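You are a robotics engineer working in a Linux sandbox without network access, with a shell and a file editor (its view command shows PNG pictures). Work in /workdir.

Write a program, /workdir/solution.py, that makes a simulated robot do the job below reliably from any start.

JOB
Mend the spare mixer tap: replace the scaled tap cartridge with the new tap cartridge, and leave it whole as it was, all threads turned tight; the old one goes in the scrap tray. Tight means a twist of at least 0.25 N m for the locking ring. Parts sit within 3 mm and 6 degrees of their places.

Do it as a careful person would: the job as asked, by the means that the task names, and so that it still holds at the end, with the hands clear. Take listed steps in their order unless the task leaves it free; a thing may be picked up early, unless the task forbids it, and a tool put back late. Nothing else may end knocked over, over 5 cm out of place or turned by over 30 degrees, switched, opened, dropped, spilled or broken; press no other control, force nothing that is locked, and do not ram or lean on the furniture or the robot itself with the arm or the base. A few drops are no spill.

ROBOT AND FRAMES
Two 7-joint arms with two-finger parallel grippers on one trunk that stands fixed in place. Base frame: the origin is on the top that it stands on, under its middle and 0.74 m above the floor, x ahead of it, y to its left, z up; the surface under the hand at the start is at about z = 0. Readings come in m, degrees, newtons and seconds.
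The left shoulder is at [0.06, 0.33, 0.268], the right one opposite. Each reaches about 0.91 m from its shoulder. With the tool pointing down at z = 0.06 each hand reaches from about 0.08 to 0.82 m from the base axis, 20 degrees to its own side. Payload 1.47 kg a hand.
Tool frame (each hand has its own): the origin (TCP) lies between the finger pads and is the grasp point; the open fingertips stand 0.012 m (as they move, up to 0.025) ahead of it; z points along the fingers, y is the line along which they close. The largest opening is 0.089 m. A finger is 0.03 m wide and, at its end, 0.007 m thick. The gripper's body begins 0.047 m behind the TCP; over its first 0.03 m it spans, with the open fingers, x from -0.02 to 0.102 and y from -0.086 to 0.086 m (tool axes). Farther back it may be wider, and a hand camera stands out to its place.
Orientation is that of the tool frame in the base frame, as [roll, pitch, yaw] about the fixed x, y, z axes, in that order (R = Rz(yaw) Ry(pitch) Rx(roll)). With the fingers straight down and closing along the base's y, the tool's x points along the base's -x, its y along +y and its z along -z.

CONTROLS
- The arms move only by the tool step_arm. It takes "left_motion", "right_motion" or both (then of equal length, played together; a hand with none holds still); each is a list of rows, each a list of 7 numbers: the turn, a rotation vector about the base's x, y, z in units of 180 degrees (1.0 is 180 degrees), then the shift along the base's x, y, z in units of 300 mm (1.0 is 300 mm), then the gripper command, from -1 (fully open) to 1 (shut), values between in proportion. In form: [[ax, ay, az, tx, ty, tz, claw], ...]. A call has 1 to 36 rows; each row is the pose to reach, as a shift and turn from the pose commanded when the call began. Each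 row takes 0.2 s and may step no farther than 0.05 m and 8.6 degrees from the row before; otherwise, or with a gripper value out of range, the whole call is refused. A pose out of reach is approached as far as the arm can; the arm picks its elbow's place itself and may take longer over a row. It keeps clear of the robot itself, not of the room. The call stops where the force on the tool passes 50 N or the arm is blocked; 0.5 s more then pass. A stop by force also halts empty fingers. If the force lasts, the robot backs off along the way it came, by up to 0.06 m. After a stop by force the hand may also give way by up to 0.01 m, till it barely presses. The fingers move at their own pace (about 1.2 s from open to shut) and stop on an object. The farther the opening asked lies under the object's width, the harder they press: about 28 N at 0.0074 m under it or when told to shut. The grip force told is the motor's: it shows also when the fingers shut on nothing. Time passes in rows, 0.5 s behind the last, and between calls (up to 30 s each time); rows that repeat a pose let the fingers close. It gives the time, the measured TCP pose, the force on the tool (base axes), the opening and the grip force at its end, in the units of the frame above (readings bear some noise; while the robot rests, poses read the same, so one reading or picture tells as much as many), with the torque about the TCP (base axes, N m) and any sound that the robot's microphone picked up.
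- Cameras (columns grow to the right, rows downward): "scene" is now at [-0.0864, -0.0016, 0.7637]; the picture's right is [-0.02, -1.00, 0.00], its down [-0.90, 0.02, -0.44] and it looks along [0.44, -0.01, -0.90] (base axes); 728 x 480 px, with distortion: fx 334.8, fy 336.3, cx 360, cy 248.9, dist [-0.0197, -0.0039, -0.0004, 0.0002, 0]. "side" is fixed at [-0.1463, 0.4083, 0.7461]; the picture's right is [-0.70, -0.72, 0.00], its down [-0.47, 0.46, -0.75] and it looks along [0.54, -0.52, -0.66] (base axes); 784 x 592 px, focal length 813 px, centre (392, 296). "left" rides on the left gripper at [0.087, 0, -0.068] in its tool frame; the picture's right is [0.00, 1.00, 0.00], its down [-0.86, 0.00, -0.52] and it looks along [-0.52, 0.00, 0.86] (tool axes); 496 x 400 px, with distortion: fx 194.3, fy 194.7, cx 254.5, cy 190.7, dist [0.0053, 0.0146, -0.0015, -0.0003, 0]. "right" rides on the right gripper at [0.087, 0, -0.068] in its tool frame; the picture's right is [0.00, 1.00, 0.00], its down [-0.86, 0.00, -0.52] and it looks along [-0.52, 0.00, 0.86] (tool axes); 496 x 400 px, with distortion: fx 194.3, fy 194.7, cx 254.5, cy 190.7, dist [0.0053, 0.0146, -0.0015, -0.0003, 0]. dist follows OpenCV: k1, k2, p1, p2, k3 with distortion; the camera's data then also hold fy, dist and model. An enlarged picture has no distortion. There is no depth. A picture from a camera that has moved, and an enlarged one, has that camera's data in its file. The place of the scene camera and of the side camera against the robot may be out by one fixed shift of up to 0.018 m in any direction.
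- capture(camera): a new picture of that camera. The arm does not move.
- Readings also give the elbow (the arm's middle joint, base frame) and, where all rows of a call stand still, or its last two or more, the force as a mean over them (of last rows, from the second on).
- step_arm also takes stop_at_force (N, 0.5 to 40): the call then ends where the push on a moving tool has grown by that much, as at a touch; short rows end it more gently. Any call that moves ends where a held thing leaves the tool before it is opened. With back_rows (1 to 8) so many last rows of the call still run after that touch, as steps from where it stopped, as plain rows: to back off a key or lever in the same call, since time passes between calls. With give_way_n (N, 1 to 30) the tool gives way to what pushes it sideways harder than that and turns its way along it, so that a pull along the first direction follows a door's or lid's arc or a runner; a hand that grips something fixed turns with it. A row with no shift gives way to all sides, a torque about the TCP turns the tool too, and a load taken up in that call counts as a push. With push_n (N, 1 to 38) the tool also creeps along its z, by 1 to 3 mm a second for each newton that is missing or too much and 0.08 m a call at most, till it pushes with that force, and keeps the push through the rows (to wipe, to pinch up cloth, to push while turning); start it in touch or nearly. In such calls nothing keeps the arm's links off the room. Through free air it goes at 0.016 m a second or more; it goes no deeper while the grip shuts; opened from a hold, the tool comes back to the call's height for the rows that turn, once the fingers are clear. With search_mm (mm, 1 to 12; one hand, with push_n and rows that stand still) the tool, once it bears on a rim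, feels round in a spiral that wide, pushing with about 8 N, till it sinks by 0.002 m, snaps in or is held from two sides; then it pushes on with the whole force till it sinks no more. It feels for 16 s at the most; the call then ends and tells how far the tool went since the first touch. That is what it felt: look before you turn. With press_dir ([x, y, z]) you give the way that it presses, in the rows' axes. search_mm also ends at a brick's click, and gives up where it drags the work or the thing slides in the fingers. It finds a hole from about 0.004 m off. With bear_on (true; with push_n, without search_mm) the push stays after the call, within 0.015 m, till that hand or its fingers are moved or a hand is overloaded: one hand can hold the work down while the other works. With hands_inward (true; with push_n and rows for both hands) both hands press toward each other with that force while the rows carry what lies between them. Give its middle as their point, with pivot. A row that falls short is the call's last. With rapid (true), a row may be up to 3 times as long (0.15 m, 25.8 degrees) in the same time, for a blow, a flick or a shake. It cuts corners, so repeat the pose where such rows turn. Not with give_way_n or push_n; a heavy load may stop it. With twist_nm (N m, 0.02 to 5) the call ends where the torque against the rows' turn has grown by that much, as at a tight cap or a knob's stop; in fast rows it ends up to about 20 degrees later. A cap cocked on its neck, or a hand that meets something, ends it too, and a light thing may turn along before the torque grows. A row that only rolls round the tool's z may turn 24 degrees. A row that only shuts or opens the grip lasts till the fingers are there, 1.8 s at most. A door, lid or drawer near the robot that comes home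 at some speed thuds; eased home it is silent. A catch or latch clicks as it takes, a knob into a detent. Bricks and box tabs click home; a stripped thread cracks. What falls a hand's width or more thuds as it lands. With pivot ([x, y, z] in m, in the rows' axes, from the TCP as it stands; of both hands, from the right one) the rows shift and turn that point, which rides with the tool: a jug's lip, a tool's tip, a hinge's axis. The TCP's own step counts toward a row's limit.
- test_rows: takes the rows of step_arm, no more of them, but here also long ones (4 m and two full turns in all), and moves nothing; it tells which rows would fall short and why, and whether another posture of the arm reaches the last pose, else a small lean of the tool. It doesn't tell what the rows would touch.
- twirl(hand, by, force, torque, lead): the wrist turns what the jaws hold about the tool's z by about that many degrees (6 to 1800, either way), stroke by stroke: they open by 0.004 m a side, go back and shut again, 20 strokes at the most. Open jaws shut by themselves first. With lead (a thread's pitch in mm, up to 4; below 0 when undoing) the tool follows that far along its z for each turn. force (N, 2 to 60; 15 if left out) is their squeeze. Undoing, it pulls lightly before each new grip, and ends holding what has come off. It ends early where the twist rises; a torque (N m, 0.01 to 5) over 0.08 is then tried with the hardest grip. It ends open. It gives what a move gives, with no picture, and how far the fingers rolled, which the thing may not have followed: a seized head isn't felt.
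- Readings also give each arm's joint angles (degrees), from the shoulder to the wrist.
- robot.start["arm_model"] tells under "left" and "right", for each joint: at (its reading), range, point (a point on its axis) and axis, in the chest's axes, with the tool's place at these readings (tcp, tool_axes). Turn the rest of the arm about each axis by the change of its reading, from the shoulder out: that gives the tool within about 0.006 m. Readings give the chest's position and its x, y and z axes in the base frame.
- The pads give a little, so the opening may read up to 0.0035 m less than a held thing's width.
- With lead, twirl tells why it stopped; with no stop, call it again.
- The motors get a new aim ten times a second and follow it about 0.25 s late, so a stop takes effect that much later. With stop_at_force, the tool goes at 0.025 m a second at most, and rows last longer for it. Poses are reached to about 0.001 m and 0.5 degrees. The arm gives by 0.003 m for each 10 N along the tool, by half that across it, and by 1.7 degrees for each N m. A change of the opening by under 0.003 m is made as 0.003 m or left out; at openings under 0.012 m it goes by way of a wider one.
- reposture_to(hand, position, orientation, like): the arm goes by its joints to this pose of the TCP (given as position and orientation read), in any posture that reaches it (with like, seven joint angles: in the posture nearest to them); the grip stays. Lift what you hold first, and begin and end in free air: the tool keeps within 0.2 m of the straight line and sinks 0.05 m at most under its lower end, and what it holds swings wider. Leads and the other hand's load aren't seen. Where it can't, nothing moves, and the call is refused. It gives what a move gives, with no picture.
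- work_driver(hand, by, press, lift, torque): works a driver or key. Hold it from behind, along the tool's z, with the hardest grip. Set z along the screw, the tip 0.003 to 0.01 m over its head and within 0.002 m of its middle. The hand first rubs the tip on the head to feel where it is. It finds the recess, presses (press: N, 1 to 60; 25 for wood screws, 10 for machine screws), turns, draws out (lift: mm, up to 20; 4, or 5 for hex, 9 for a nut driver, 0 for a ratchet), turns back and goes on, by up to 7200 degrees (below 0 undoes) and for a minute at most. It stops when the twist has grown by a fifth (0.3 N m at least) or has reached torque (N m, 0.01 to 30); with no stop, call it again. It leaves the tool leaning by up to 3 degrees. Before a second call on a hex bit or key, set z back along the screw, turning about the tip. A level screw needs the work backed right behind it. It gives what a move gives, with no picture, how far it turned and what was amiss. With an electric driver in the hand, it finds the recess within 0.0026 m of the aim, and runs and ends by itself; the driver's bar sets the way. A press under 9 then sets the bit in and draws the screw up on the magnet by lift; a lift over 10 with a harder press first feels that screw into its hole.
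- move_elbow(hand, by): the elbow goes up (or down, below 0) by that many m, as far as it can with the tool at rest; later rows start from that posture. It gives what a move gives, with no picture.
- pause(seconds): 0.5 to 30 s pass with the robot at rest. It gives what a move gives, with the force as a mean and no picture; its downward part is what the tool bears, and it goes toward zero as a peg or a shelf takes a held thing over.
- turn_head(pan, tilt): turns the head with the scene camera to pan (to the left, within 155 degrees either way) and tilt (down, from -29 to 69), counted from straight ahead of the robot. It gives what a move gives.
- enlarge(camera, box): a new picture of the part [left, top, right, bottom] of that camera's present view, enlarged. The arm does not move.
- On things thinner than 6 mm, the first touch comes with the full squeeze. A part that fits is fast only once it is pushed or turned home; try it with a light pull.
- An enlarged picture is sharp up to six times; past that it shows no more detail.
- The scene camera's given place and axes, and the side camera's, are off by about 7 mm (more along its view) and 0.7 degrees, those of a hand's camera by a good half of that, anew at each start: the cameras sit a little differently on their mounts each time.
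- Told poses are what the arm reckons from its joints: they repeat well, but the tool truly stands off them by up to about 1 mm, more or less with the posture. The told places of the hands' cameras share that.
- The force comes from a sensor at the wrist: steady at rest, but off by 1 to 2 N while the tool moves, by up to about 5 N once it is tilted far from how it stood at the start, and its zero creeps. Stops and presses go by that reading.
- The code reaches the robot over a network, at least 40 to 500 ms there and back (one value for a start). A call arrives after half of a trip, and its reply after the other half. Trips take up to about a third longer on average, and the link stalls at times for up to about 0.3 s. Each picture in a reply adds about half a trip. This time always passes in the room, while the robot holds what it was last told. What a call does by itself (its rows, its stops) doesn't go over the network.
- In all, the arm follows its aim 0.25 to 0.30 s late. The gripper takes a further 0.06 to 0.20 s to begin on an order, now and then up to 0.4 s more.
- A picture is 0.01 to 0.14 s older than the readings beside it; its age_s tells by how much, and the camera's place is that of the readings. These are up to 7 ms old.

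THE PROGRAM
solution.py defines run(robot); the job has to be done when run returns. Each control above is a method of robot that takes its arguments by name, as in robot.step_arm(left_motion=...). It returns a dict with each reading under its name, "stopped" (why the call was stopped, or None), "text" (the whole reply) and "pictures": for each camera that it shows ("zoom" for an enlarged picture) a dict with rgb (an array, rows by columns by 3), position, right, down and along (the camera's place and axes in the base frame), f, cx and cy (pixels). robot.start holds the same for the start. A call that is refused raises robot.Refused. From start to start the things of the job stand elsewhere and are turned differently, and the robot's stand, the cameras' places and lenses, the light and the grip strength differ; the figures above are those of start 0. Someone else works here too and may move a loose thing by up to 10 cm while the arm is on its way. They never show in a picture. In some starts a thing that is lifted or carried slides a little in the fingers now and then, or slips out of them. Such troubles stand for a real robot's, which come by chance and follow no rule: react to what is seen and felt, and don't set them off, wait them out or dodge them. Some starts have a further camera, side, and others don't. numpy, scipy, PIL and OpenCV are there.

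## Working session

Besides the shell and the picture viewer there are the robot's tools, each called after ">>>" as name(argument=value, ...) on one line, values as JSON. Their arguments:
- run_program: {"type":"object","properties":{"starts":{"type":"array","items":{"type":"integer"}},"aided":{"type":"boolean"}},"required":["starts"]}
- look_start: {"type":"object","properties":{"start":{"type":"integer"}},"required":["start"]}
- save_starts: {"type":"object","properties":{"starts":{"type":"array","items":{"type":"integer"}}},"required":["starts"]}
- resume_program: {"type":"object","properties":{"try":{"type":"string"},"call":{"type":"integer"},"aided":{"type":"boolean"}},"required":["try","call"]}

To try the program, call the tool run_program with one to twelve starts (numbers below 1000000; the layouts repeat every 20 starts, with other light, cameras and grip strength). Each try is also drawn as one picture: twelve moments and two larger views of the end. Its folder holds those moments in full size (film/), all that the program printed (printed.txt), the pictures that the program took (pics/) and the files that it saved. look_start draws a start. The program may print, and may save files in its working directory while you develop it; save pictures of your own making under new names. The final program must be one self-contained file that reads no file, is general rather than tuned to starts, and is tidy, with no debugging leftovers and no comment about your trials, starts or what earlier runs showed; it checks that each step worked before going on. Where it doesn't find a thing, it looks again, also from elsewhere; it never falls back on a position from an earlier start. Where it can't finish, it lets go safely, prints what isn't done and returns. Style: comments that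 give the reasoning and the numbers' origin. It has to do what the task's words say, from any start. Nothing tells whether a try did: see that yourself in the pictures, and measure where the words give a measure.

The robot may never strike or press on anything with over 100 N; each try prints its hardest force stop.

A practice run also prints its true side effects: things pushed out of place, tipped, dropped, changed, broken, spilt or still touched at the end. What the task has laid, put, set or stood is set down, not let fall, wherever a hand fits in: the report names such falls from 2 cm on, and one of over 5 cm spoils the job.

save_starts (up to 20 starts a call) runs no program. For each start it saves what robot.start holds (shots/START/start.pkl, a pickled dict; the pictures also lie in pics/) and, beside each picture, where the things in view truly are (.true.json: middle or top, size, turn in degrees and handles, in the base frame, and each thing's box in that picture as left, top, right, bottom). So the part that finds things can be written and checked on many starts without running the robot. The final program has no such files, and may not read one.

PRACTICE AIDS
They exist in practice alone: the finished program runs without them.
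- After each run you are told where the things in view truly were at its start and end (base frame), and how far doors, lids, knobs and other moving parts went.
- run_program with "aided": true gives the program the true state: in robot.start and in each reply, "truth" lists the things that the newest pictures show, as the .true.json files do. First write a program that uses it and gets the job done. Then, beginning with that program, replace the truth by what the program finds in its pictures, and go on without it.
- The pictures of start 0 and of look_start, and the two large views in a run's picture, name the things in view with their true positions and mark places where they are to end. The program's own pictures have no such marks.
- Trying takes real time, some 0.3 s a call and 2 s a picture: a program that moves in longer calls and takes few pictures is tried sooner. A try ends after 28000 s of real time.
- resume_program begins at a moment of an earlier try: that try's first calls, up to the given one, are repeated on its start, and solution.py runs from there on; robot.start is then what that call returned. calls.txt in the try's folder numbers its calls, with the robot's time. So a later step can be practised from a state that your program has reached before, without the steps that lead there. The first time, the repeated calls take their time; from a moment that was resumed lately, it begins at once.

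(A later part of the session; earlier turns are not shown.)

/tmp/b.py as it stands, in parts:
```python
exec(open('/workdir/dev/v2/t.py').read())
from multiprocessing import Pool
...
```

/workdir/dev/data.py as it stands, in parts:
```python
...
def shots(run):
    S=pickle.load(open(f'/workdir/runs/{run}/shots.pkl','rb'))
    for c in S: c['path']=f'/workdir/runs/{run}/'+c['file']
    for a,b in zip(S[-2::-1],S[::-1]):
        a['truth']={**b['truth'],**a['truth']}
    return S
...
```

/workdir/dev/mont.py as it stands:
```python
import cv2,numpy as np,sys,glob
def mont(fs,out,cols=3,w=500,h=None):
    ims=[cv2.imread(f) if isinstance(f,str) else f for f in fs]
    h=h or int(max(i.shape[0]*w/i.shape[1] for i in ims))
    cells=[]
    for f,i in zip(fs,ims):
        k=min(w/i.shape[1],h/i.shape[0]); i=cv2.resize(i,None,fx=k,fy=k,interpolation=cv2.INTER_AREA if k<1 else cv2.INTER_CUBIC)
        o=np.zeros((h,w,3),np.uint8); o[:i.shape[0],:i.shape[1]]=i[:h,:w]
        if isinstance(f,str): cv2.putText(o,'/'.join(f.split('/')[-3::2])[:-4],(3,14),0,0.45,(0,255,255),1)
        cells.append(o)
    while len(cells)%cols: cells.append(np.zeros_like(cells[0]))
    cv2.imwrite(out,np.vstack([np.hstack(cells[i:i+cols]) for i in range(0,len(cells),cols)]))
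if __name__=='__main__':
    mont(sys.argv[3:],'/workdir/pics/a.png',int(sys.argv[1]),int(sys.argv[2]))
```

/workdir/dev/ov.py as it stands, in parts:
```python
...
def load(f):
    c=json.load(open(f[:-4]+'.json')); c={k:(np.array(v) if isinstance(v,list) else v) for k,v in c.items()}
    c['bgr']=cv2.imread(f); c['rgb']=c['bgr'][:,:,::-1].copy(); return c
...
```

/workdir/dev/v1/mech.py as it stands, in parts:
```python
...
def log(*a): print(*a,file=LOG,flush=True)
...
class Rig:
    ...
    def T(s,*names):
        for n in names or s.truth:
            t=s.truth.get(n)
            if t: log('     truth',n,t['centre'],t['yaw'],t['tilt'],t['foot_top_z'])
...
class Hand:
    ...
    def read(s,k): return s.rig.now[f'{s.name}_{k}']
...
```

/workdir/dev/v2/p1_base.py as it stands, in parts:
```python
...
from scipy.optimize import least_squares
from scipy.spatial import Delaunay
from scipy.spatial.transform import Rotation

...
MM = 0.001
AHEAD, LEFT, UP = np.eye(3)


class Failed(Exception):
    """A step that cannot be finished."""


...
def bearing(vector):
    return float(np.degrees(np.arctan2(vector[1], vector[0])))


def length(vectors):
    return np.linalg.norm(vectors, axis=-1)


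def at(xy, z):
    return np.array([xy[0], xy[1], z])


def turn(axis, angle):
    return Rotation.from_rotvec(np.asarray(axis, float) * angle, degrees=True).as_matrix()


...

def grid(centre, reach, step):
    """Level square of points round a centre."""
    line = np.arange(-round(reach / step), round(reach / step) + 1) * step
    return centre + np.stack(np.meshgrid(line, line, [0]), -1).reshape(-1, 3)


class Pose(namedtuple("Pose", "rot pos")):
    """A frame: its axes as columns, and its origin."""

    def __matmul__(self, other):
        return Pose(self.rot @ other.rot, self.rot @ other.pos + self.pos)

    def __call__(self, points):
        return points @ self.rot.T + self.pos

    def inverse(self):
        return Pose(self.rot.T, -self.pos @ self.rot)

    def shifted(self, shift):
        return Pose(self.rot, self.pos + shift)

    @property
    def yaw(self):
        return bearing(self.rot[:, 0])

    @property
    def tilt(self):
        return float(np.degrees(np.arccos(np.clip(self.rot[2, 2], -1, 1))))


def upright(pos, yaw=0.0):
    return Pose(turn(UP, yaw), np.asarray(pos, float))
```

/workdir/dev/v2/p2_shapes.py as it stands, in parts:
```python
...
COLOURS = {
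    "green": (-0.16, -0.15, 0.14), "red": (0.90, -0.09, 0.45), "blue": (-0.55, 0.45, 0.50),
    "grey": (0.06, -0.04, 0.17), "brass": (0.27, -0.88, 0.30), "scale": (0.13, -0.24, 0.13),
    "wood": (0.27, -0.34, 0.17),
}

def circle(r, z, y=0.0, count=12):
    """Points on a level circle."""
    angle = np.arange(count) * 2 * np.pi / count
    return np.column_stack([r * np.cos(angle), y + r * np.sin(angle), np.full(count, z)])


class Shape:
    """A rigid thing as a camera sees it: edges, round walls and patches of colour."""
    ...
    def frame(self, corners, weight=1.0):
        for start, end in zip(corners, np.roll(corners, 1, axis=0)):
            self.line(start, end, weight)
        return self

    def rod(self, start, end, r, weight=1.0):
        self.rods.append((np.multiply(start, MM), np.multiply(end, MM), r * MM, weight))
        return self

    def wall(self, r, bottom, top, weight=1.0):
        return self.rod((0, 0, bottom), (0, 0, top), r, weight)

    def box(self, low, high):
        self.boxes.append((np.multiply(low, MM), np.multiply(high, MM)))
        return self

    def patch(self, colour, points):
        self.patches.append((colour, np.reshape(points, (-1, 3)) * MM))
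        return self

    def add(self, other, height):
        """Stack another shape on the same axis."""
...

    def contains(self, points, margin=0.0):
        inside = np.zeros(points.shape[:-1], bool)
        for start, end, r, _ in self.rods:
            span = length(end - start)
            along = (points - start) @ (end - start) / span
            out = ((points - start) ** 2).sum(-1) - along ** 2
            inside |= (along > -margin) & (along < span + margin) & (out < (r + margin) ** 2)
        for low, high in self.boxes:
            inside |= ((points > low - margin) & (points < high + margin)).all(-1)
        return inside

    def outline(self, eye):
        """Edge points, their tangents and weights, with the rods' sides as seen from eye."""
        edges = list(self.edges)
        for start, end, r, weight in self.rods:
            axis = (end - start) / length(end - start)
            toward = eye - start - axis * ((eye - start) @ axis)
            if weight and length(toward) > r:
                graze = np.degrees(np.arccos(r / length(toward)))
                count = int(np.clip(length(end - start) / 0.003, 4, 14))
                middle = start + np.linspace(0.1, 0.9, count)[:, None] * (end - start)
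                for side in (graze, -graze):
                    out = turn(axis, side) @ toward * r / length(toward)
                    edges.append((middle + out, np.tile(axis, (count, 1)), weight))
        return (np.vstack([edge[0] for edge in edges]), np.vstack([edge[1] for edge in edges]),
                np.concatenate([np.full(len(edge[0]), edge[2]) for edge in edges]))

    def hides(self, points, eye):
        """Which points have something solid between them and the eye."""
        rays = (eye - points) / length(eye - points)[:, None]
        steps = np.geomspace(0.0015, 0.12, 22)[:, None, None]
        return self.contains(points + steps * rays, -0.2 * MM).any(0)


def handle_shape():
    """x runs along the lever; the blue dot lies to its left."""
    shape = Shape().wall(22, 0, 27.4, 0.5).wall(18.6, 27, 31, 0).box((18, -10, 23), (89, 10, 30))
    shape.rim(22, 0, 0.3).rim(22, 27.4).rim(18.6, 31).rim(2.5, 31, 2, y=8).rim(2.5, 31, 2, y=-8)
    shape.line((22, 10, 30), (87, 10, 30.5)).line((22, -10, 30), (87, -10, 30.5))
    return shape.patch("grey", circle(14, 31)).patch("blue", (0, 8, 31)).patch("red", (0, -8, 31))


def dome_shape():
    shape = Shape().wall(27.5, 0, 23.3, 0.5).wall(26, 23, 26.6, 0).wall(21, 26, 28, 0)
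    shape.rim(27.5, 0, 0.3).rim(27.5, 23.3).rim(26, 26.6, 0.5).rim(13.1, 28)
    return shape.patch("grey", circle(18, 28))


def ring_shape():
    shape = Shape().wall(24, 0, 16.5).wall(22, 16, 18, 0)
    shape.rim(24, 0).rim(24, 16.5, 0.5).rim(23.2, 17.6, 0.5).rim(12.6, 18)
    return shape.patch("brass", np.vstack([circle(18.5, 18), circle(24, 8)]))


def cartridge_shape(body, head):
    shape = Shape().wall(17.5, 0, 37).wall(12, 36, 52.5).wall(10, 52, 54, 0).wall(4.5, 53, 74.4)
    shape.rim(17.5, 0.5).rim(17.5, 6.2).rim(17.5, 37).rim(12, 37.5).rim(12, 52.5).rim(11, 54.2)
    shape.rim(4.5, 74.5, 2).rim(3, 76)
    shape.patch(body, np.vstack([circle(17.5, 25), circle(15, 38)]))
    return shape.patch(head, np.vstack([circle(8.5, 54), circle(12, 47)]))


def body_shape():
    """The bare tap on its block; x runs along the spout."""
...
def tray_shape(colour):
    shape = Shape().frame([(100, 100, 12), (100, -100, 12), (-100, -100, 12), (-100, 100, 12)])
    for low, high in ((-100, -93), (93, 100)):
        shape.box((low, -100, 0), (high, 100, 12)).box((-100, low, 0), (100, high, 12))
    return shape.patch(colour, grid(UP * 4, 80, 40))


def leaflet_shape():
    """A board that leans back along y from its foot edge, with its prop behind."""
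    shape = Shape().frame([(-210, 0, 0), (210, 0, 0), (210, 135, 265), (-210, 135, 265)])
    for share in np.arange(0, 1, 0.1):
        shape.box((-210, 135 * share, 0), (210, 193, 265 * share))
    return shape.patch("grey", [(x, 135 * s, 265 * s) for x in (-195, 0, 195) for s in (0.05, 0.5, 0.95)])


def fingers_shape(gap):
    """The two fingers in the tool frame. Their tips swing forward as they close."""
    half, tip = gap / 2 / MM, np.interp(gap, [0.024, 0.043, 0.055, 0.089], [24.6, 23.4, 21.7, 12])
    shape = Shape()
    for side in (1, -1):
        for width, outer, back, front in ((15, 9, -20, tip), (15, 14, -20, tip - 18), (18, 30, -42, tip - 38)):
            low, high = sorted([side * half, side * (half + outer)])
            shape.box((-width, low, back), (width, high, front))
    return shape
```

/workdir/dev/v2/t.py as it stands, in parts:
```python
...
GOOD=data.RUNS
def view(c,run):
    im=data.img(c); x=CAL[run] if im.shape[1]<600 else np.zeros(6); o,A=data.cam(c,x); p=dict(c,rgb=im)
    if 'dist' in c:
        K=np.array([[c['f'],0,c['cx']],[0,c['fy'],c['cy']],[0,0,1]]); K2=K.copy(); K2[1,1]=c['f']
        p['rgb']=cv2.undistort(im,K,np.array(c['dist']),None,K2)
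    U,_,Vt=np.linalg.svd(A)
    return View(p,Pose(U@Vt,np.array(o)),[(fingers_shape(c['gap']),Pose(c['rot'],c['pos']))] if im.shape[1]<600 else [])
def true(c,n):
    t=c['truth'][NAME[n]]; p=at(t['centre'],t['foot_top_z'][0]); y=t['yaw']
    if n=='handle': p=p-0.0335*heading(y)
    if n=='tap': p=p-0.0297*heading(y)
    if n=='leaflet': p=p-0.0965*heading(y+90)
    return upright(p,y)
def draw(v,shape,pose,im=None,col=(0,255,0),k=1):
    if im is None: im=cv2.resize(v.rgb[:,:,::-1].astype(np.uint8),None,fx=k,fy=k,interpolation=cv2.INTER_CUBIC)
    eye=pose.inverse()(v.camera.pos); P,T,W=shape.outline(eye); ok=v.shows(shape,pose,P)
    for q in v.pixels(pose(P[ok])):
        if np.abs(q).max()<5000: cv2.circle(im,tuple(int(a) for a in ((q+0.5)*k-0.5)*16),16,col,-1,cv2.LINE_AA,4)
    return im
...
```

View /workdir/pics/a.png

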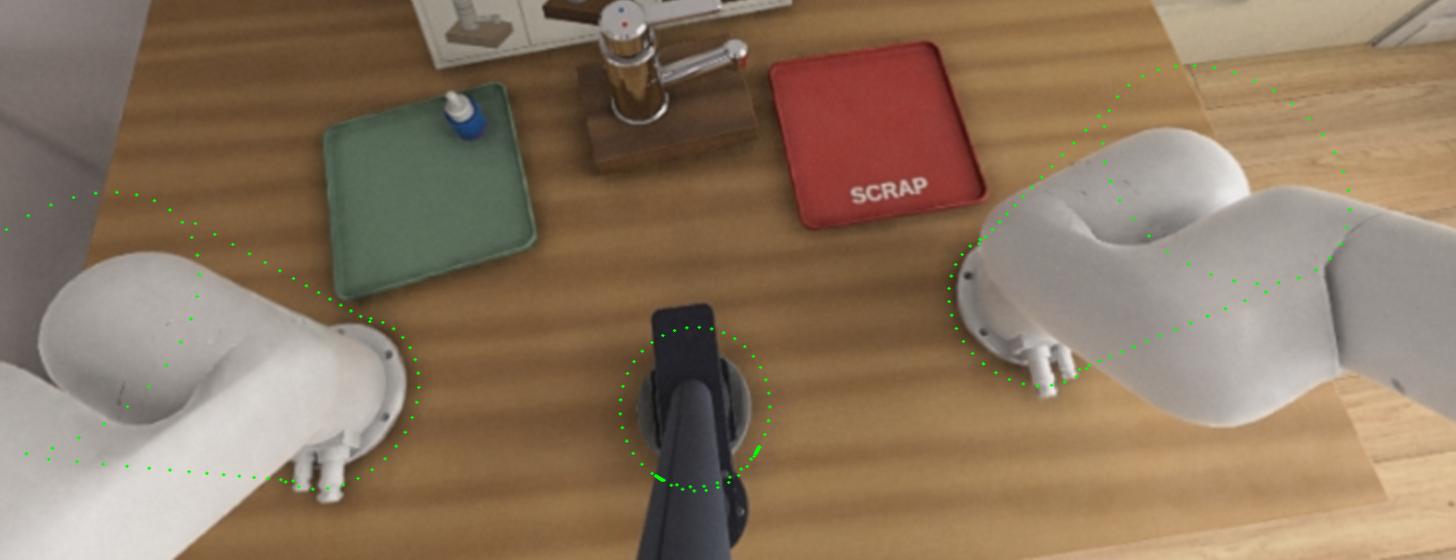

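```bash
cd /workdir && python3 - <<'E'
import re,glob
for run in ('020_start1','020_start5','020_start12','020_start13'):
    L=open(f'runs/{run}/log.txt').read().split('\n'); cur=[]
    print(run)
    for l in L:
        m=re.match(r'\s+(push|press) \d+ \[(.*?)\] \[(.*?)\].* (\S+)$',l)
        if m:
            p=[float(x) for x in m[2].split()]; f=[float(x) for x in m[3].split()]; cur.append(f"{p[2]*1000:.0f}/{float(m[4])*1000:.0f}:{f[2]:.0f}"+(f"({(f[0]**2+f[1]**2)**.5:.0f})" if (f[0]**2+f[1]**2)**.5>2.5 else ''))
        elif 'wiggle' in l: cur.append('W')
        elif l.startswith(('PUSH','PRESS')): print('  ',l[:34],' '.join(cur)); cur=[]
E
grep -h "tight" runs/020_start{1,5,13}/log.txt | cut -c1-70
```

```text
020_start1
   PUSH new peak 38.0 [] 215/149:0 212/147:-0 211/146:0 211/145:3 209/144:6 209/144:9(3) 208/142:11 205/140:12 204/139:17 202/137:18 199/134:18 197/131:18 193/128:18 190/125:18 188/122:18 184/119:18 181/116:18 179/114:17 177/112:18 177/112:22(3) 177/112:26(4) 177/112:30(4) 176/112:31(5) 175/112:36(6) 175/112:38(5)
   PUSH ring peak 8.3 [] 197/173:0 196/171:0 194/169:-0 191/167:0 190/165:0 187/163:0 185/160:0 182/157:0 178/154:0 176/151:0 173/148:0 170/145:0 167/143:1 167/143:2(3) 167/143:8(3)
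   PUSH dome peak 15.6 [] 183/153:0 183/153:2 181/150:4 178/146:0 175/144:-0 174/142:0 171/139:-0 167/136:-0 166/134:3 165/134:8(4) 164/135:11(3) 164/135:16(6)
   PRESS dome 18.2 ['heard: snap'] 188/135:3 188/135:7 188/135:9 188/135:13(3) 188/135:15(4) 187/134:18(5)
   PUSH handle peak 24.6 [] 216/189:-0 214/187:0 212/186:0 210/183:1 208/181:0 206/179:0 202/176:-0 200/173:0 197/170:0 194/168:-0 194/167:3 194/167:6 194/167:10(3) 193/167:13 193/167:18(4) 193/167:21(5) 193/167:25(6)
   PRESS handle 23.3 ['heard: snap'] 224/167:2 224/167:6 224/167:9 224/167:12 224/167:14(3) 224/167:17(3) 224/167:19(3) 223/167:23(4) 222/166:23(6)
020_start5
   PUSH new peak 39.6 [] 215/151:0 214/149:-0 211/147:0 210/146:3 210/145:6(3) 208/143:6 207/142:9(3) 204/139:9 203/139:13(3) 200/136:13 197/132:12 194/130:13 192/127:13 188/124:12 185/120:12 182/118:12 179/115:12 177/113:12 176/112:14 176/112:20(3) 176/112:22(3) 176/112:25(5) 176/112:28(4) 176/112:32(6) 176/112:35(4) 176/112:40(7)
   PUSH ring peak 14.1 [] 198/164:-0 196/162:-0 194/160:-0 192/158:-0 190/156:-0 188/154:-0 185/151:0 185/151:6(3) W 180/146:-0 177/142:0 176/143:6(4) W 176/143:7(3) W 176/143:11 W 174/143:10 W 174/143:14(4) W 171/143:12(3) W 171/143:13 W 168/143:10(3)
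   PUSH dome peak 19.1 ['heard: snap' 183/154:0 181/152:0 179/149:-0 177/147:0 176/146:0 173/144:0 170/140:0 167/137:0 165/135:1 165/135:7 165/135:13(3) 164/134:19(8)
   PUSH handle peak 24.9 [] 216/183:-0 214/182:-0 212/180:0 210/178:-0 207/175:-0 206/174:-0 203/171:-0 200/168:0 198/166:4(3) 198/166:8(6) 195/167:2(4) 193/167:8(4) 193/167:11(5) 193/167:15(4) 193/167:18(4) 193/167:21(6) 192/167:25(7)
   PRESS handle 27.2 ['heard: snap'] 224/167:4 224/167:6 224/167:8 224/167:11 224/167:13(3) 223/167:18(5) 223/167:18 223/167:22(4) 223/167:24(5) 223/167:27(4) 222/166:27(4)
020_start12
   PUSH new peak 37.3 [] 216/150:0 213/148:0 211/146:0 210/145:1 210/145:6 210/145:10(3) 209/143:14 206/141:14 204/139:15 203/138:20(4) 200/135:20(4) 197/132:19 194/129:19 191/126:19 189/123:19 185/120:19 182/117:19 179/114:19 177/112:19 177/112:25(4) 177/112:27(3) 177/112:31(4) 175/112:32(4) 175/112:37(5)
   PUSH ring peak 8.6 [] 197/173:0 196/172:0 194/169:0 192/167:0 190/165:0 188/163:-0 185/160:0 182/157:0 179/154:0 176/151:0 173/148:0 170/145:0 168/143:-1 168/143:5(4) 168/143:9(4)
   PUSH dome peak 18.9 [] 183/158:-0 181/156:0 180/154:0 178/153:2 178/152:6 174/148:0 171/145:0 168/142:0 164/139:0 162/137:0 161/135:0 160/135:6 160/135:11(5) 160/135:14(3) 160/135:19(5)
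   PRESS dome 14.5 ['heard: snap'] 188/135:5 188/135:7 188/135:9 188/135:14 186/134:14(3)
   PUSH handle peak 22.2 [] 216/189:0 214/187:0 212/185:0 211/184:2 210/184:5(3) 207/180:2(4) 203/176:0 200/174:0 197/171:0 195/168:0 194/167:1 194/167:4 193/167:11(7) 193/167:14(5) 193/167:16(3) 192/167:20(6) 192/167:22(3)
   PRESS handle 29.5 ['heard: snap'] 223/167:3 223/167:7 223/167:8 223/167:13(3) 223/167:14(3) 223/167:18(3) 223/167:20(4) 223/167:23(4) 223/167:25(3) 223/167:29(4) 222/166:30(5)
020_start13
   PUSH new peak 40.4 [] 215/149:0 213/148:0 211/146:-0 210/144:3 209/144:5 208/143:6 205/140:6 203/138:9 201/135:9 198/132:9 195/130:8 192/127:9 188/123:8 185/120:9 183/117:8 180/114:8 178/113:9 177/112:12 177/112:17(4) 177/112:22(6) 177/112:25(5) 177/112:28(5) 176/112:30(5) 175/112:32(4) 175/112:36(4) 175/112:40(7)
   PUSH ring peak 10.5 [] 198/167:0 195/165:0 193/162:0 192/161:0 189/158:-0 188/157:-0 184/153:0 181/150:-0 181/150:5 180/149:10(3) W 174/142:-0 173/142:5 172/143:10(6) W 170/143:8
   PUSH dome peak 17.8 [] 184/157:0 181/155:0 179/153:0 177/151:0 176/149:0 173/147:0 170/144:0 167/141:0 165/138:-0 161/135:0 161/135:5(3) 161/135:10(6) 161/135:13(5) 161/135:18(7)
   PRESS dome 19.1 ['heard: snap'] 188/135:2 188/135:7 188/135:8 188/135:13 188/135:15(3) 188/135:18(3) 187/134:19(4)
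   PUSH handle peak 22.4 [] 216/186:0 215/185:2 214/184:5 214/184:9(4) 213/180:10(4) 207/171:1(3) 203/167:1(3) 201/165:2 197/167:1 197/167:3 196/167:8 196/167:11(3) 196/167:15(4) 196/167:18(5) 196/167:21(5) 196/167:22(4)
   PRESS handle 25.4 ['heard: snap'] 224/167:3 224/167:7 224/167:7 224/167:11 223/167:13(3) 223/167:17(5) 223/167:18(3) 223/167:22(4) 223/167:24(5) 222/166:25(5)
  tight 300 [0.39 0.42 0.44] -156.8 (133.0, 0) -110.0
  tight 303 [0.45 0.42 0.05] -159.5 (133.0, 0) -110.0
  tight 306 [0.4  0.23 0.08] -162.1 (133.0, 0) -110.0
  tight 309 [0.35 0.27 0.02] -164.4 (133.0, 0) -110.0
  tight 312 [0.2  0.   0.13] -167.2 (132.0, 0) -110.0
  tight 315 [-0.04  0.13 -0.07] -169.7 (132.0, 0) -110.0
  tight 318 [0.56 0.12 0.38] -171.9 (132.0, 0) -110.0
  tight 328 [ 0.15  0.1  -0.02] -167.6 (111.0, 0) -96.0
  tight 331 [0.2  0.15 0.03] -170.0 (110.0, 0) -96.0
  tight 334 [ 0.2   0.16 -0.13] -172.5 (108.0, 0) -96.0
  tight 337 [ 0.   -0.06 -0.08] -174.8 (106.0, 0) -96.0
  tight 340 [0.22 0.42 0.29] -177.0 (105.0, 0) -96.0
  tight 343 [0.53 0.46 0.18] -179.4 (103.0, 0) -96.0
  tight 346 [0.73 0.65 0.44] 178.4 (101.0, 0) -96.0
  tight 300 [0.56 0.57 0.48] -167.9 (-108.0, 0) -104.0
```

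```bash
cd /workdir && python3 - <<'E'
s=open('dev/v2/p1_base.py').read()
s=s.replace("from scipy.spatial import Delaunay\n","")
s=s.replace('''AHEAD, LEFT, UP = np.eye(3)


class Failed(Exception):
    """A step that cannot be finished."""
''','''AHEAD, LEFT, UP = np.eye(3)
STILL = np.zeros(3)
''')
s=s.replace('''def grid(centre''','''def yaws(start, stop, step):
    return [turn(UP, yaw) for yaw in np.arange(start, stop, step)]


def grid(centre''')
s=s.replace('''    def shifted(self, shift):
        return Pose(self.rot, self.pos + shift)
''','''    def shifted(self, shift):
        return Pose(self.rot, self.pos + shift)

    def raised_to(self, height):
        return Pose(self.rot, at(self.pos, max(height, self.pos[2])))

    def turn_to(self, other):
        """Rotation vector, in the outer frame, that gives this frame the other's axes."""
        return Rotation.from_matrix(other.rot @ self.rot.T).as_rotvec(degrees=True)
''')
s=s.replace('''

    @property
    def tilt(self):
        return float(np.degrees(np.arccos(np.clip(self.rot[2, 2], -1, 1))))
''','''

    @property
    def tilt(self):
        """Angle between the z axis and straight up."""
        return float(np.degrees(np.arccos(np.clip(self.rot[2, 2], -1, 1))))
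''')
open('dev/v2/p1_base.py','w').write(s)

s=open('dev/v2/p2_shapes.py').read()
a=s.index('    def contains'); b=s.index('    def outline')
s=s[:a]+'''    def skin(self, step):
        """Points on the surfaces of the solids, at most step apart."""
        def spread(low, high):
            return np.linspace(low, high, int(np.ceil(length(np.atleast_1d(high - low)) / step)) + 1)
        points = []
        for low, high in self.boxes:
            for face in range(3):
                lines = [[a, b] if k == face else spread(a, b) for k, (a, b) in enumerate(zip(low, high))]
                points.append(np.stack(np.meshgrid(*lines), -1).reshape(-1, 3))
        for start, end, r, _ in self.rods:
            axes = Rotation.align_vectors([end - start], [UP])[0].as_matrix()
            hoop = circle(1, 0, count=int(np.ceil(2 * np.pi * r / step)) + 3) @ axes.T
            points += [middle + hoop * r for middle in spread(start, end)]
            points += [middle + hoop * inner for middle in (start, end) for inner in spread(0.0, r)]
        return np.vstack(points)

'''+s[b:]
a=s.index('    def hides'); b=s.index('def handle_shape')
s=s[:a]+'''    def hides(self, points, eye):
        """Which points have a solid between them and the eye.

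        Each ray is cut to the stretch that lies inside a solid. The solids are taken a
        little small, so that they do not hide their own edges.
        """
        shrink, rays = 0.2 * MM, eye - points + 1e-9
        stretches = []
        for low, high in self.boxes:
            cuts = np.sort([(low + shrink - points) / rays, (high - shrink - points) / rays], axis=0)
            stretches.append((cuts[0].max(-1), cuts[1].min(-1)))
        for start, end, r, _ in self.rods:
            axis = (end - start) / length(end - start)
            ends = np.sort([(start - points) @ axis + shrink, (end - points) @ axis - shrink] / (rays @ axis), axis=0)
            out, across = np.cross(points - start, axis), np.cross(rays, axis)
            rate = (across ** 2).sum(-1)
            nearest = -(out * across).sum(-1) / rate
            half = np.sqrt(np.maximum(nearest ** 2 - ((out ** 2).sum(-1) - (r - shrink) ** 2) / rate, 0))
            stretches.append((np.maximum(nearest - half, ends[0]), np.minimum(nearest + half, ends[1])))
        first = 1.5 * MM / length(rays)
        return np.any([np.maximum(enter, first) < np.minimum(leave, 1) for enter, leave in stretches], axis=0)


'''+s[b:]
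a=s.index('def leaflet_shape')
s=s[:a]+'''def leaflet_shape():
    """A board that leans back along y from its foot edge, with its prop behind."""
    shape = Shape().frame([(-210, 0, 0), (210, 0, 0), (210, 135, 265), (-210, 135, 265)])
    for share in np.linspace(0.01, 1, 14):
        shape.box((-210, 135 * share, 265 * share - 20), (210, 193, 265 * share))
    return shape.patch("grey", [(x, 135 * s, 265 * s) for x in (-195, 0, 195) for s in (0.05, 0.5, 0.95)])


def posts_shape():
    """The robot's own posts: those of the two arms, and that of the head with its foot."""
    shape = Shape().wall(45, 0, 600, 0).box((0, -25, 0), (90, 25, 60))
    return shape.rod((60, 330, 0), (60, 330, 340), 70, 0).rod((60, -330, 0), (60, -330, 340), 70, 0)


def fingertips(gap):
    """How far the fingertips stand ahead of the TCP: they swing forward as they close."""
    return np.interp(gap, [0.024, 0.043, 0.055, 0.073, 0.089], [24.6, 23.4, 21.7, 17.5, 12]) * MM


def hand_shape(gap, camera=True):
    """The gripper in its tool frame: fingers, knuckles, linkage, body, wrist and camera."""
    half, tip = gap / 2 / MM, fingertips(gap) / MM
    shape = Shape()
    for side in (1, -1):
        for width, outer, back, front in ((15, 9, -20, tip), (15, 14, -20, tip - 18), (18, 30, -42, tip - 38)):
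            low, high = sorted([side * half, side * (half + outer)])
            shape.box((-width, low, back), (width, high, front))
    shape.box((-20, -52 - 0.78 * half, -85), (20, 52 + 0.78 * half, -45)).box((-20, -49, -85), (35, 49, -47))
    shape.box((-35, -49, -160), (35, 49, -85)).box((-54, -16, -115), (-30, 16, -78)).wall(48, -300, -160, 0)
    return shape.box((0, -20, -97), (107, 20, -63)) if camera else shape


def tap_shape(parts):
    shape = body_shape()
    for part in parts:
        shape.add(part.shape, part.seat)
    return shape


# width   the finger gap when the part is gripped
# grip    height of the TCP over the part's bottom; the fingertips stay 2 to 4 mm clear of the
#         table, or of the cartridge's shoulder
# seat    height of the part's bottom on the whole tap
# entry   height of its bottom when it can first touch the tap on its way down
Part = namedtuple("Part", "name shape width height grip seat entry")
HANDLE = Part("tap handle", handle_shape(), 0.0435, 0.031, 0.026, 0.166, 0.188)
DOME = Part("dome cover", dome_shape(), 0.0548, 0.028, 0.0255, 0.134, 0.156)
RING = Part("locking ring", ring_shape(), 0.0476, 0.018, 0.0245, 0.137, 0.156)
OLD = Part("scaled cartridge", cartridge_shape("scale", "scale"), 0.024, 0.076, 0.065, 0.112, 0.148)
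NEW = Part("new cartridge", cartridge_shape("blue", "grey"), 0.024, 0.076, 0.065, 0.112, 0.148)
PARTS_TRAY, SCRAP_TRAY = tray_shape("green"), tray_shape("red")
LEAFLET, POSTS = leaflet_shape(), posts_shape()

'''
s=s.replace('''    "wood": (0.27, -0.34, 0.17),
''','')
open('dev/v2/p2_shapes.py','w').write(s)
E
cat > dev/v2/p3_vision.py <<'E'

# -------------------------------------------------------------------- vision
# A thing is found by laying its shape over a picture: the score is high where the picture has
# edges along the shape's edges and the right colours on its patches. A true match scores 0.4
# to 1, chance stays under 0.3.

Match = namedtuple("Match", "pose score")
NO_MATCH = Match(None, 0.0)


def sliding(by, yaw=0.0, rise=0.0):
    """The moves, as (shift, turn), by which a standing thing's pose may be off."""
    moves = [(AHEAD * by, STILL), (LEFT * by, STILL)]
    return moves + [(STILL, UP * yaw)] * bool(yaw) + [(UP * rise, STILL)] * bool(rise)


class View:
    """An undistorted picture with its camera, and the things known to stand in its way."""

    def __init__(self, name, rgb, f, centre, camera, screens):
        self.name, self.rgb = name, rgb.astype(np.float32)
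        self.f, self.centre, self.camera, self.screens = f, np.array(centre), camera, screens
        self.size = np.array(rgb.shape[1::-1])
        self.maps = {}

    def pixels(self, points):
        seen = self.camera.inverse()(points)
        return seen[..., :2] / np.maximum(seen[..., 2:], MM) * self.f + self.centre

    def covers(self, points):
        pixels = self.pixels(points)
        return ((pixels > 2) & (pixels < self.size - 3)).all(-1)

    def shows(self, points, also=()):
        """Which points are in the picture and not hidden."""
        shown = self.covers(points)
        for shape, pose in [*self.screens, *also]:
            local = pose.inverse()
            shown &= ~shape.hides(local(points), local(self.camera.pos))
        return shown

    def sample(self, image, points):
        """Values of a picture-sized array at a table of points; 0 outside the picture."""
        return cv2.remap(image, self.pixels(points).astype(np.float32), None, cv2.INTER_LINEAR)

    def hues(self):
        red, green, blue = cv2.split(np.log(cv2.GaussianBlur(self.rgb, (0, 0), 1) + 4))
        return np.dstack([red - green, blue - green])

    def colour(self, name):
        """1 where the picture has this colour, falling to 0 beyond its tolerance."""
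        if name not in self.maps:
            off = length(self.hues() - COLOURS[name][:2]) / COLOURS[name][2]
            glare = self.rgb.max(-1) > 250      # a burnt-out pixel may be of any colour
            self.maps[name] = np.maximum(1 / (1 + off ** 4), 0.6 * glare).astype(np.float32)
        return self.maps[name]

    def edges(self, blur):
        """Edge direction as a doubled angle, so that light-dark and dark-light count alike.

        Strength is taken against the neighbourhood, as chrome gives faint and glaring edges
        side by side. The floor of 0.04 keeps wood grain and picture noise from counting.
        """
        blur = 2 ** (round(2 * np.log2(max(blur, 0.8))) / 2)
        if blur not in self.maps:
            image = cv2.GaussianBlur(np.log(self.rgb + 20), (0, 0), blur)
            image = 2 * image - image.mean(-1, keepdims=True)     # hue counts double
            dy, dx = (slope * blur for slope in np.gradient(image, axis=(0, 1)))
            xx, yy, xy = (dx * dx).sum(-1), (dy * dy).sum(-1), (dx * dy).sum(-1)
            level = 0.3 * (xx + yy) + 1.2 * cv2.GaussianBlur(xx + yy, (0, 0), 2 * blur) + 0.04 ** 2
            self.maps[blur] = np.dstack([(xx - yy) / level, 2 * xy / level]).astype(np.float32)
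        return self.maps[blur]

    def scorer(self, shape, pose, grain, coloured=True, screened=True):
        """A function that rates poses near this one, with edges blurred to about grain."""
        eye = pose.inverse()(self.camera.pos)

        def shown(local):
            return ~shape.hides(local, eye) & (self.shows if screened else self.covers)(pose(local))
        points, tangents, weights = shape.outline(eye)
        points, tangents, weights = (array[shown(points)] for array in (points, tangents, weights))
        if len(points) < 25:
            return lambda rots, places: np.zeros(len(places))
        step = self.pixels(pose(points + tangents * MM)) - self.pixels(pose(points))
        angle = 2 * np.arctan2(step[:, 1], step[:, 0])
        wanted = -np.column_stack([np.cos(angle), np.sin(angle)]) * (weights / weights.sum())[:, None]
        depth = np.median(self.camera.inverse()(pose(points))[:, 2])
        edges = self.edges(grain * self.f / max(depth, 0.05))
        patches = [(self.colour(name), spots[shown(spots)]) for name, spots in shape.patches if coloured]

        def score(rots, places):
            def placed(local):
                return local @ np.swapaxes(rots, -1, -2) + places[:, None]
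            fit = np.einsum("pnk,nk->p", self.sample(edges, placed(points)), wanted)
            hues = [self.sample(image, placed(spots)).mean(1) for image, spots in patches if len(spots)]
            return fit * (0.25 + 0.75 * np.mean(hues, 0)) if hues else fit
        return score

    def refine(self, shape, pose, moves, coarse, fine):
        """Best pose nearby: clouds of poses shrink round their best members, on ever sharper edges."""
        random = np.random.default_rng(0)
        moves = np.array([np.r_[shift, spin] for shift, spin in moves], float)
        for grain, width in zip(np.geomspace(coarse, fine, 3), (1, 0.5, 0.25)):
            score = self.scorer(shape, pose, grain, coloured=False)
            middle, spread = np.zeros(len(moves)), np.eye(len(moves)) * width ** 2
            for _ in range(2 + len(moves)):
                cloud = random.multivariate_normal(middle, spread, 40 * len(moves))
                cloud[0] = middle
                rots = Rotation.from_rotvec((cloud @ moves)[:, 3:], degrees=True).as_matrix() @ pose.rot
                places = pose.pos + (cloud @ moves)[:, :3]
                best = np.argsort(-score(rots, places), kind="stable")[:len(cloud) // 8]
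                off = cloud[best] - middle
                middle, spread = cloud[best].mean(0), 0.8 * off.T @ off / len(best) + 0.1 * spread
            pose = Pose(rots[best[0]], places[best[0]])
        return Match(pose, float(self.scorer(shape, pose, fine)(pose.rot, pose.pos[None])[0]))

    def search(self, shape, rots, places, step, moves, fine=0.0003, keep=4):
        """Try every turn at every place (step apart) and refine the best few; best first.

        The outline changes with the line of sight, so it is drawn anew for each 9 cm tile.
        """
        places = places[self.covers(places + shape.middle @ rots[0].T)]
        tiles = np.unique(np.floor((places - places[:1]) / 0.09), axis=0, return_inverse=True)[1].ravel()
        rated = np.zeros((len(rots), len(places)))
        for (row, rot), tile in itertools.product(enumerate(rots), np.unique(tiles)):
            some = places[tiles == tile]
            score = self.scorer(shape, Pose(rot, some.mean(0)), step / 2, screened=not tiles.any())
            rated[row, tiles == tile] = score(rot, some)
        found = []
        while len(found) < keep and rated.size and rated.max() > 0:
            row, column = np.unravel_index(rated.argmax(), rated.shape)
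            alike = np.einsum("rij,ij->r", rots, rots[row]) > 2.7      # within 30 degrees
            rated[np.ix_(alike, length(places - places[column]) < 2.5 * step)] = 0
            found.append(self.refine(shape, Pose(rots[row], places[column]), moves, max(step / 2, fine), fine))
        return sorted(found, key=lambda match: -match.score) or [NO_MATCH]

E
python3 - <<'E'
s=open('/workdir/dev/v2/p2_shapes.py').read()
s=s.replace('''    def skin(self''','''    @property
    def middle(self):
        points = np.vstack([edge[0] for edge in self.edges])
        return (points.min(0) + points.max(0)) / 2

    @property
    def extent(self):
        return length(np.ptp(np.vstack([edge[0] for edge in self.edges]), axis=0))

    def skin(self''')
open('/workdir/dev/v2/p2_shapes.py','w').write(s)
s=open('/workdir/dev/v2/t.py').read()
a=s.index("    return View("); b=s.index("def true")
s=s[:a]+"    return View('left',p['rgb'],c['f'],(c['cx'],c['cy']),Pose(U@Vt,np.array(o)),[(hand_shape(c['gap'],False),Pose(c['rot'],c['pos']))] if im.shape[1]<600 else [])\n"+s[b:]
s=s.replace("v.shows(shape,pose,P)","v.shows(pose(P),[(shape,pose)])")
open('/workdir/dev/v2/t.py','w').write(s)
E
export OMP_NUM_THREADS=1 OPENBLAS_NUM_THREADS=1; time python3 /tmp/b.py | cut -c1-150 | awk 'NR%2==0'
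```

```text
handle_grip        n=14 xy med 0.6 max 1.2 z -0.4..0.9 yaw   1 tilt 0.2..1.1 score 0.78 0.88 false 0.00 ratio 0.00 start14 start6
handle_put         n=14 xy med 0.7 max 1.3 z 0.0..0.0 yaw   1 tilt 0.0..0.0 score 0.80 0.95 false 0.15 ratio 0.15 start0 start4
dome_grip          n=14 xy med 0.9 max 1.5 z -0.2..0.9 yaw 110 tilt 0.2..1.0 score 0.61 0.72 false 0.00 ratio 0.00 start14 start11
dome_put           n=14 xy med 0.9 max 2.0 z 0.0..0.0 yaw   0 tilt 0.0..0.0 score 0.68 0.85 false 0.21 ratio 0.29 start14 start4
ring_held          n=14 xy med 0.7 max 1.3 z -0.1..1.5 yaw 174 tilt 0.0..0.6 score 0.46 0.71 false 0.53 ratio 0.76 start5 start4
old_look           n=14 xy med 0.3 max 0.4 z 0.0..0.0 yaw   9 tilt -1.0..0.0 score 0.42 0.55 false 0.15 ratio 0.28 start0 start8
old_put            n=14 xy med 0.6 max 1.4 z 0.0..0.0 yaw   0 tilt 0.0..0.0 score 0.53 0.65 false 0.14 ratio 0.22 start0 start4
new_look2          n=14 xy med 0.6 max 0.9 z 0.0..0.0 yaw   0 tilt 0.0..0.0 score 0.70 0.79 false 0.12 ratio 0.17 start0 start13
new_over_tap2      n=14 xy med 0.3 max 0.6 z 0.0..0.0 yaw   1 tilt -1.0..0.0 score 0.38 0.47 false 0.17 ratio 0.37 start7 start7
new_fitted2        n=14 xy med 0.4 max 1.4 z 0.0..0.0 yaw   1 tilt 0.0..0.0 score 0.50 0.62 false 0.15 ratio 0.30 start0 start0
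ring_look2         n=14 xy med 0.5 max 1.0 z 0.0..0.0 yaw   0 tilt 0.0..0.0 score 0.56 0.66 false 0.12 ratio 0.20 start12 start4
ring_over_tap2     n=13 xy med 0.4 max 1.0 z 0.0..0.0 yaw   1 tilt -3.0..0.0 score 0.47 0.53 false 0.18 ratio 0.35 start13 start0
ring_fitted2       n=13 xy med 0.3 max 0.7 z 0.0..0.0 yaw   3 tilt 0.0..0.0 score 0.49 0.58 false 0.11 ratio 0.18 start7 start8
dome_look2         n=13 xy med 1.1 max 1.7 z 0.0..0.0 yaw   0 tilt 0.0..0.0 score 0.68 0.86 false 0.23 ratio 0.26 start14 start4
dome_over_tap2     n=12 xy med 0.5 max 0.8 z 0.0..0.0 yaw   1 tilt -1.0..0.0 score 0.41 0.46 false 0.21 ratio 0.44 start14 start10
dome_fitted2       n=12 xy med 0.5 max 0.9 z 0.0..0.0 yaw   1 tilt 0.0..0.0 score 0.53 0.59 false 0.22 ratio 0.42 start14 start10
handle_look2       n=13 xy med 0.5 max 1.1 z 0.0..0.0 yaw   1 tilt 0.0..0.0 score 0.76 0.95 false 0.14 ratio 0.18 start17 start12
handle_over_held2  n=11 xy med 0.4 max 1.2 z 0.0..6.4 yaw   1 tilt -0.5..1.1 score 0.75 0.91 false 0.00 ratio 0.00 start12 start3
real	1m17.401s
user	2m12.393s
sys	0m1.419s
```

```bash
cd /workdir && python3 - <<'E'
s=open('dev/v2/p3_vision.py').read()
s=s.replace('''        points, tangents, weights = (array[shown(points)] for array in (points, tangents, weights))
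''','''        kept = shown(points)
        points, tangents, weights = points[kept], tangents[kept], weights[kept]
''').replace('''        tiles = np.unique(np.floor((places - places[:1]) / 0.09), axis=0, return_inverse=True)[1].ravel()
''','''        if not len(places):
            return [NO_MATCH]
        tiles = np.unique((places - places.min(0)) // 0.09, axis=0, return_inverse=True)[1].ravel()
''').replace("while len(found) < keep and rated.size and rated.max() > 0:","while len(found) < keep and rated.max() > 0:")
open('dev/v2/p3_vision.py','w').write(s)
import pickle,numpy as np
R=pickle.load(open('/tmp/R.pkl','rb')); D={}
for out in R:
    for o in out: D.setdefault(o[0],[]).append(np.r_[o[4],o[3]])
for k,v in D.items():
    if 'grip' not in k and 'held' not in k: print(f'{k:18s}',np.round(np.mean(v,0)[[0,1,3,4]],2),np.round(np.std(v,0)[:2],2))
E
```

```text
handle_look        [-0.06  0.12 -0.23  0.1 ] [0.7  0.53]
handle_put         [-0.01  0.02  0.02 -0.01] [0.59 0.69]
dome_look          [-0.12 -0.13 -0.23  0.13] [0.66 0.59]
dome_put           [ 0.67  0.09 -0.09 -0.67] [0.82 0.5 ]
ring_look          [ 0.22  0.05 -0.21  0.02] [0.75 0.59]
ring_put           [ 0.05  0.1  -0.1  -0.05] [0.67 0.68]
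old_look           [-0.19 -0.16 -0.29  0.15] [0.73 0.53]
old_put            [-0.33  0.28 -0.42 -0.08] [0.43 0.81]
new_wide2          [ 0.03 -0.38  0.31 -0.21] [0.77 0.53]
new_look2          [-0.05 -0.07  0.09  0.01] [0.82 0.47]
new_over_tap2      [-0.17 -0.27 -0.33  0.24] [0.8  0.53]
new_fitted2        [-0.2  -0.43 -0.35  0.37] [0.65 0.74]
ring_wide2         [ 0.48 -0.26  0.26 -0.48] [0.83 0.64]
ring_look2         [-0.07  0.03 -0.03  0.07] [0.66 0.63]
ring_over_tap2     [ 0.13 -0.53 -0.41  0.28] [0.73 0.61]
ring_fitted2       [ 0.53  0.05 -0.35  0.13] [0.68 0.61]
dome_wide2         [ 0.59 -0.15  0.15 -0.59] [0.83 0.56]
dome_look2         [ 0.75  0.07 -0.07 -0.75] [0.76 0.55]
dome_over_tap2     [-0.06 -0.38 -0.29  0.42] [0.96 0.52]
dome_fitted2       [-0.2  -0.4  -0.38  0.39] [0.9  0.59]
handle_wide2       [ 0.24 -0.34 -0.37  0.18] [0.54 0.64]
handle_look2       [-0.04 -0.13 -0.12 -0.05] [0.47 0.62]
handle_fitted2     [-0.78  0.27 -0.37  0.83] [0.96 0.75]
```

```bash
cd /workdir && cat > /tmp/e.py <<'E'
exec(open('/workdir/dev/v2/t.py').read())
R=pickle.load(open('/tmp/R.pkl','rb')); OFF={o[0][1]:np.median([x[3] for x in o if ('look' in x[0] or 'put' in x[0]) and 'dome' not in x[0]],0)*MM for o in R}
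def collect(n,tags,second=None):
    V=[]
    for run in GOOD:
        sec=False
        for c in data.shots(run):
            sec|=c['tag']=='new_wide'
            if c['tag'] in tags and (second is None or sec==second or 'put' in c['tag']): V.append((view(c,run),true(c,n).shifted(OFF[run])))
    return V
def scan(n,V,rs,zs,side):
    out=np.zeros((len(zs),len(rs)))
    for v,pose in V:
        az=np.radians(bearing(pose.inverse()(v.camera.pos))+side)+np.radians(np.linspace(-70,70,15)); U=np.c_[np.cos(az),np.sin(az),0*az]; T=np.cross(UP,U)
        for i,z in enumerate(zs):
            P=pose((U[None]*rs[:,None,None]+UP*z)*MM); st=v.pixels(P+pose.rot@T.T.T[0]*0+T@pose.rot.T*MM)-v.pixels(P); a=2*np.arctan2(st[...,1],st[...,0]); e=v.sample(v.edges(2),P)
            out[i]+=(-(e[...,0]*np.cos(a)+e[...,1]*np.sin(a))).mean(1)/len(V)
    return out
for name,V in(('table',collect('dome',('dome_put','dome_look'),True)),('held',collect('dome',('dome_held','dome_over_held')))):
  for side in(0,180):
    for rs,zs in((np.arange(11.5,15,0.25),np.arange(23,31,0.5)),(np.arange(24.5,29,0.25),np.arange(19,30,0.5))):
        o=scan('dome',V,rs,zs,side); pk=np.argwhere((o==ndimage.maximum_filter(o,5))&(o>0.3))
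        print(name,side,[(float(rs[j]),float(zs[i]),round(float(o[i,j]),2)) for i,j in pk.tolist()])
E
python3 /tmp/e.py
```

```text
table 0 [(13.25, 28.0, 1.0)]
table 0 [(27.25, 20.5, 0.64), (26.25, 25.5, 0.8)]
table 180 [(13.0, 27.0, 0.96), (12.25, 28.0, 0.97)]
table 180 [(26.0, 26.0, 1.03)]
held 0 [(14.75, 25.5, 0.36), (13.0, 28.0, 0.79)]
held 0 [(27.75, 23.5, 0.76), (25.25, 25.5, 0.69), (27.25, 28.0, 0.61)]
held 180 [(13.75, 23.5, 0.37), (13.0, 24.0, 0.37), (11.75, 29.5, 0.89)]
held 180 [(27.25, 25.5, 0.7), (26.0, 26.5, 0.72), (25.25, 27.0, 0.73), (24.5, 27.5, 0.73)]
```

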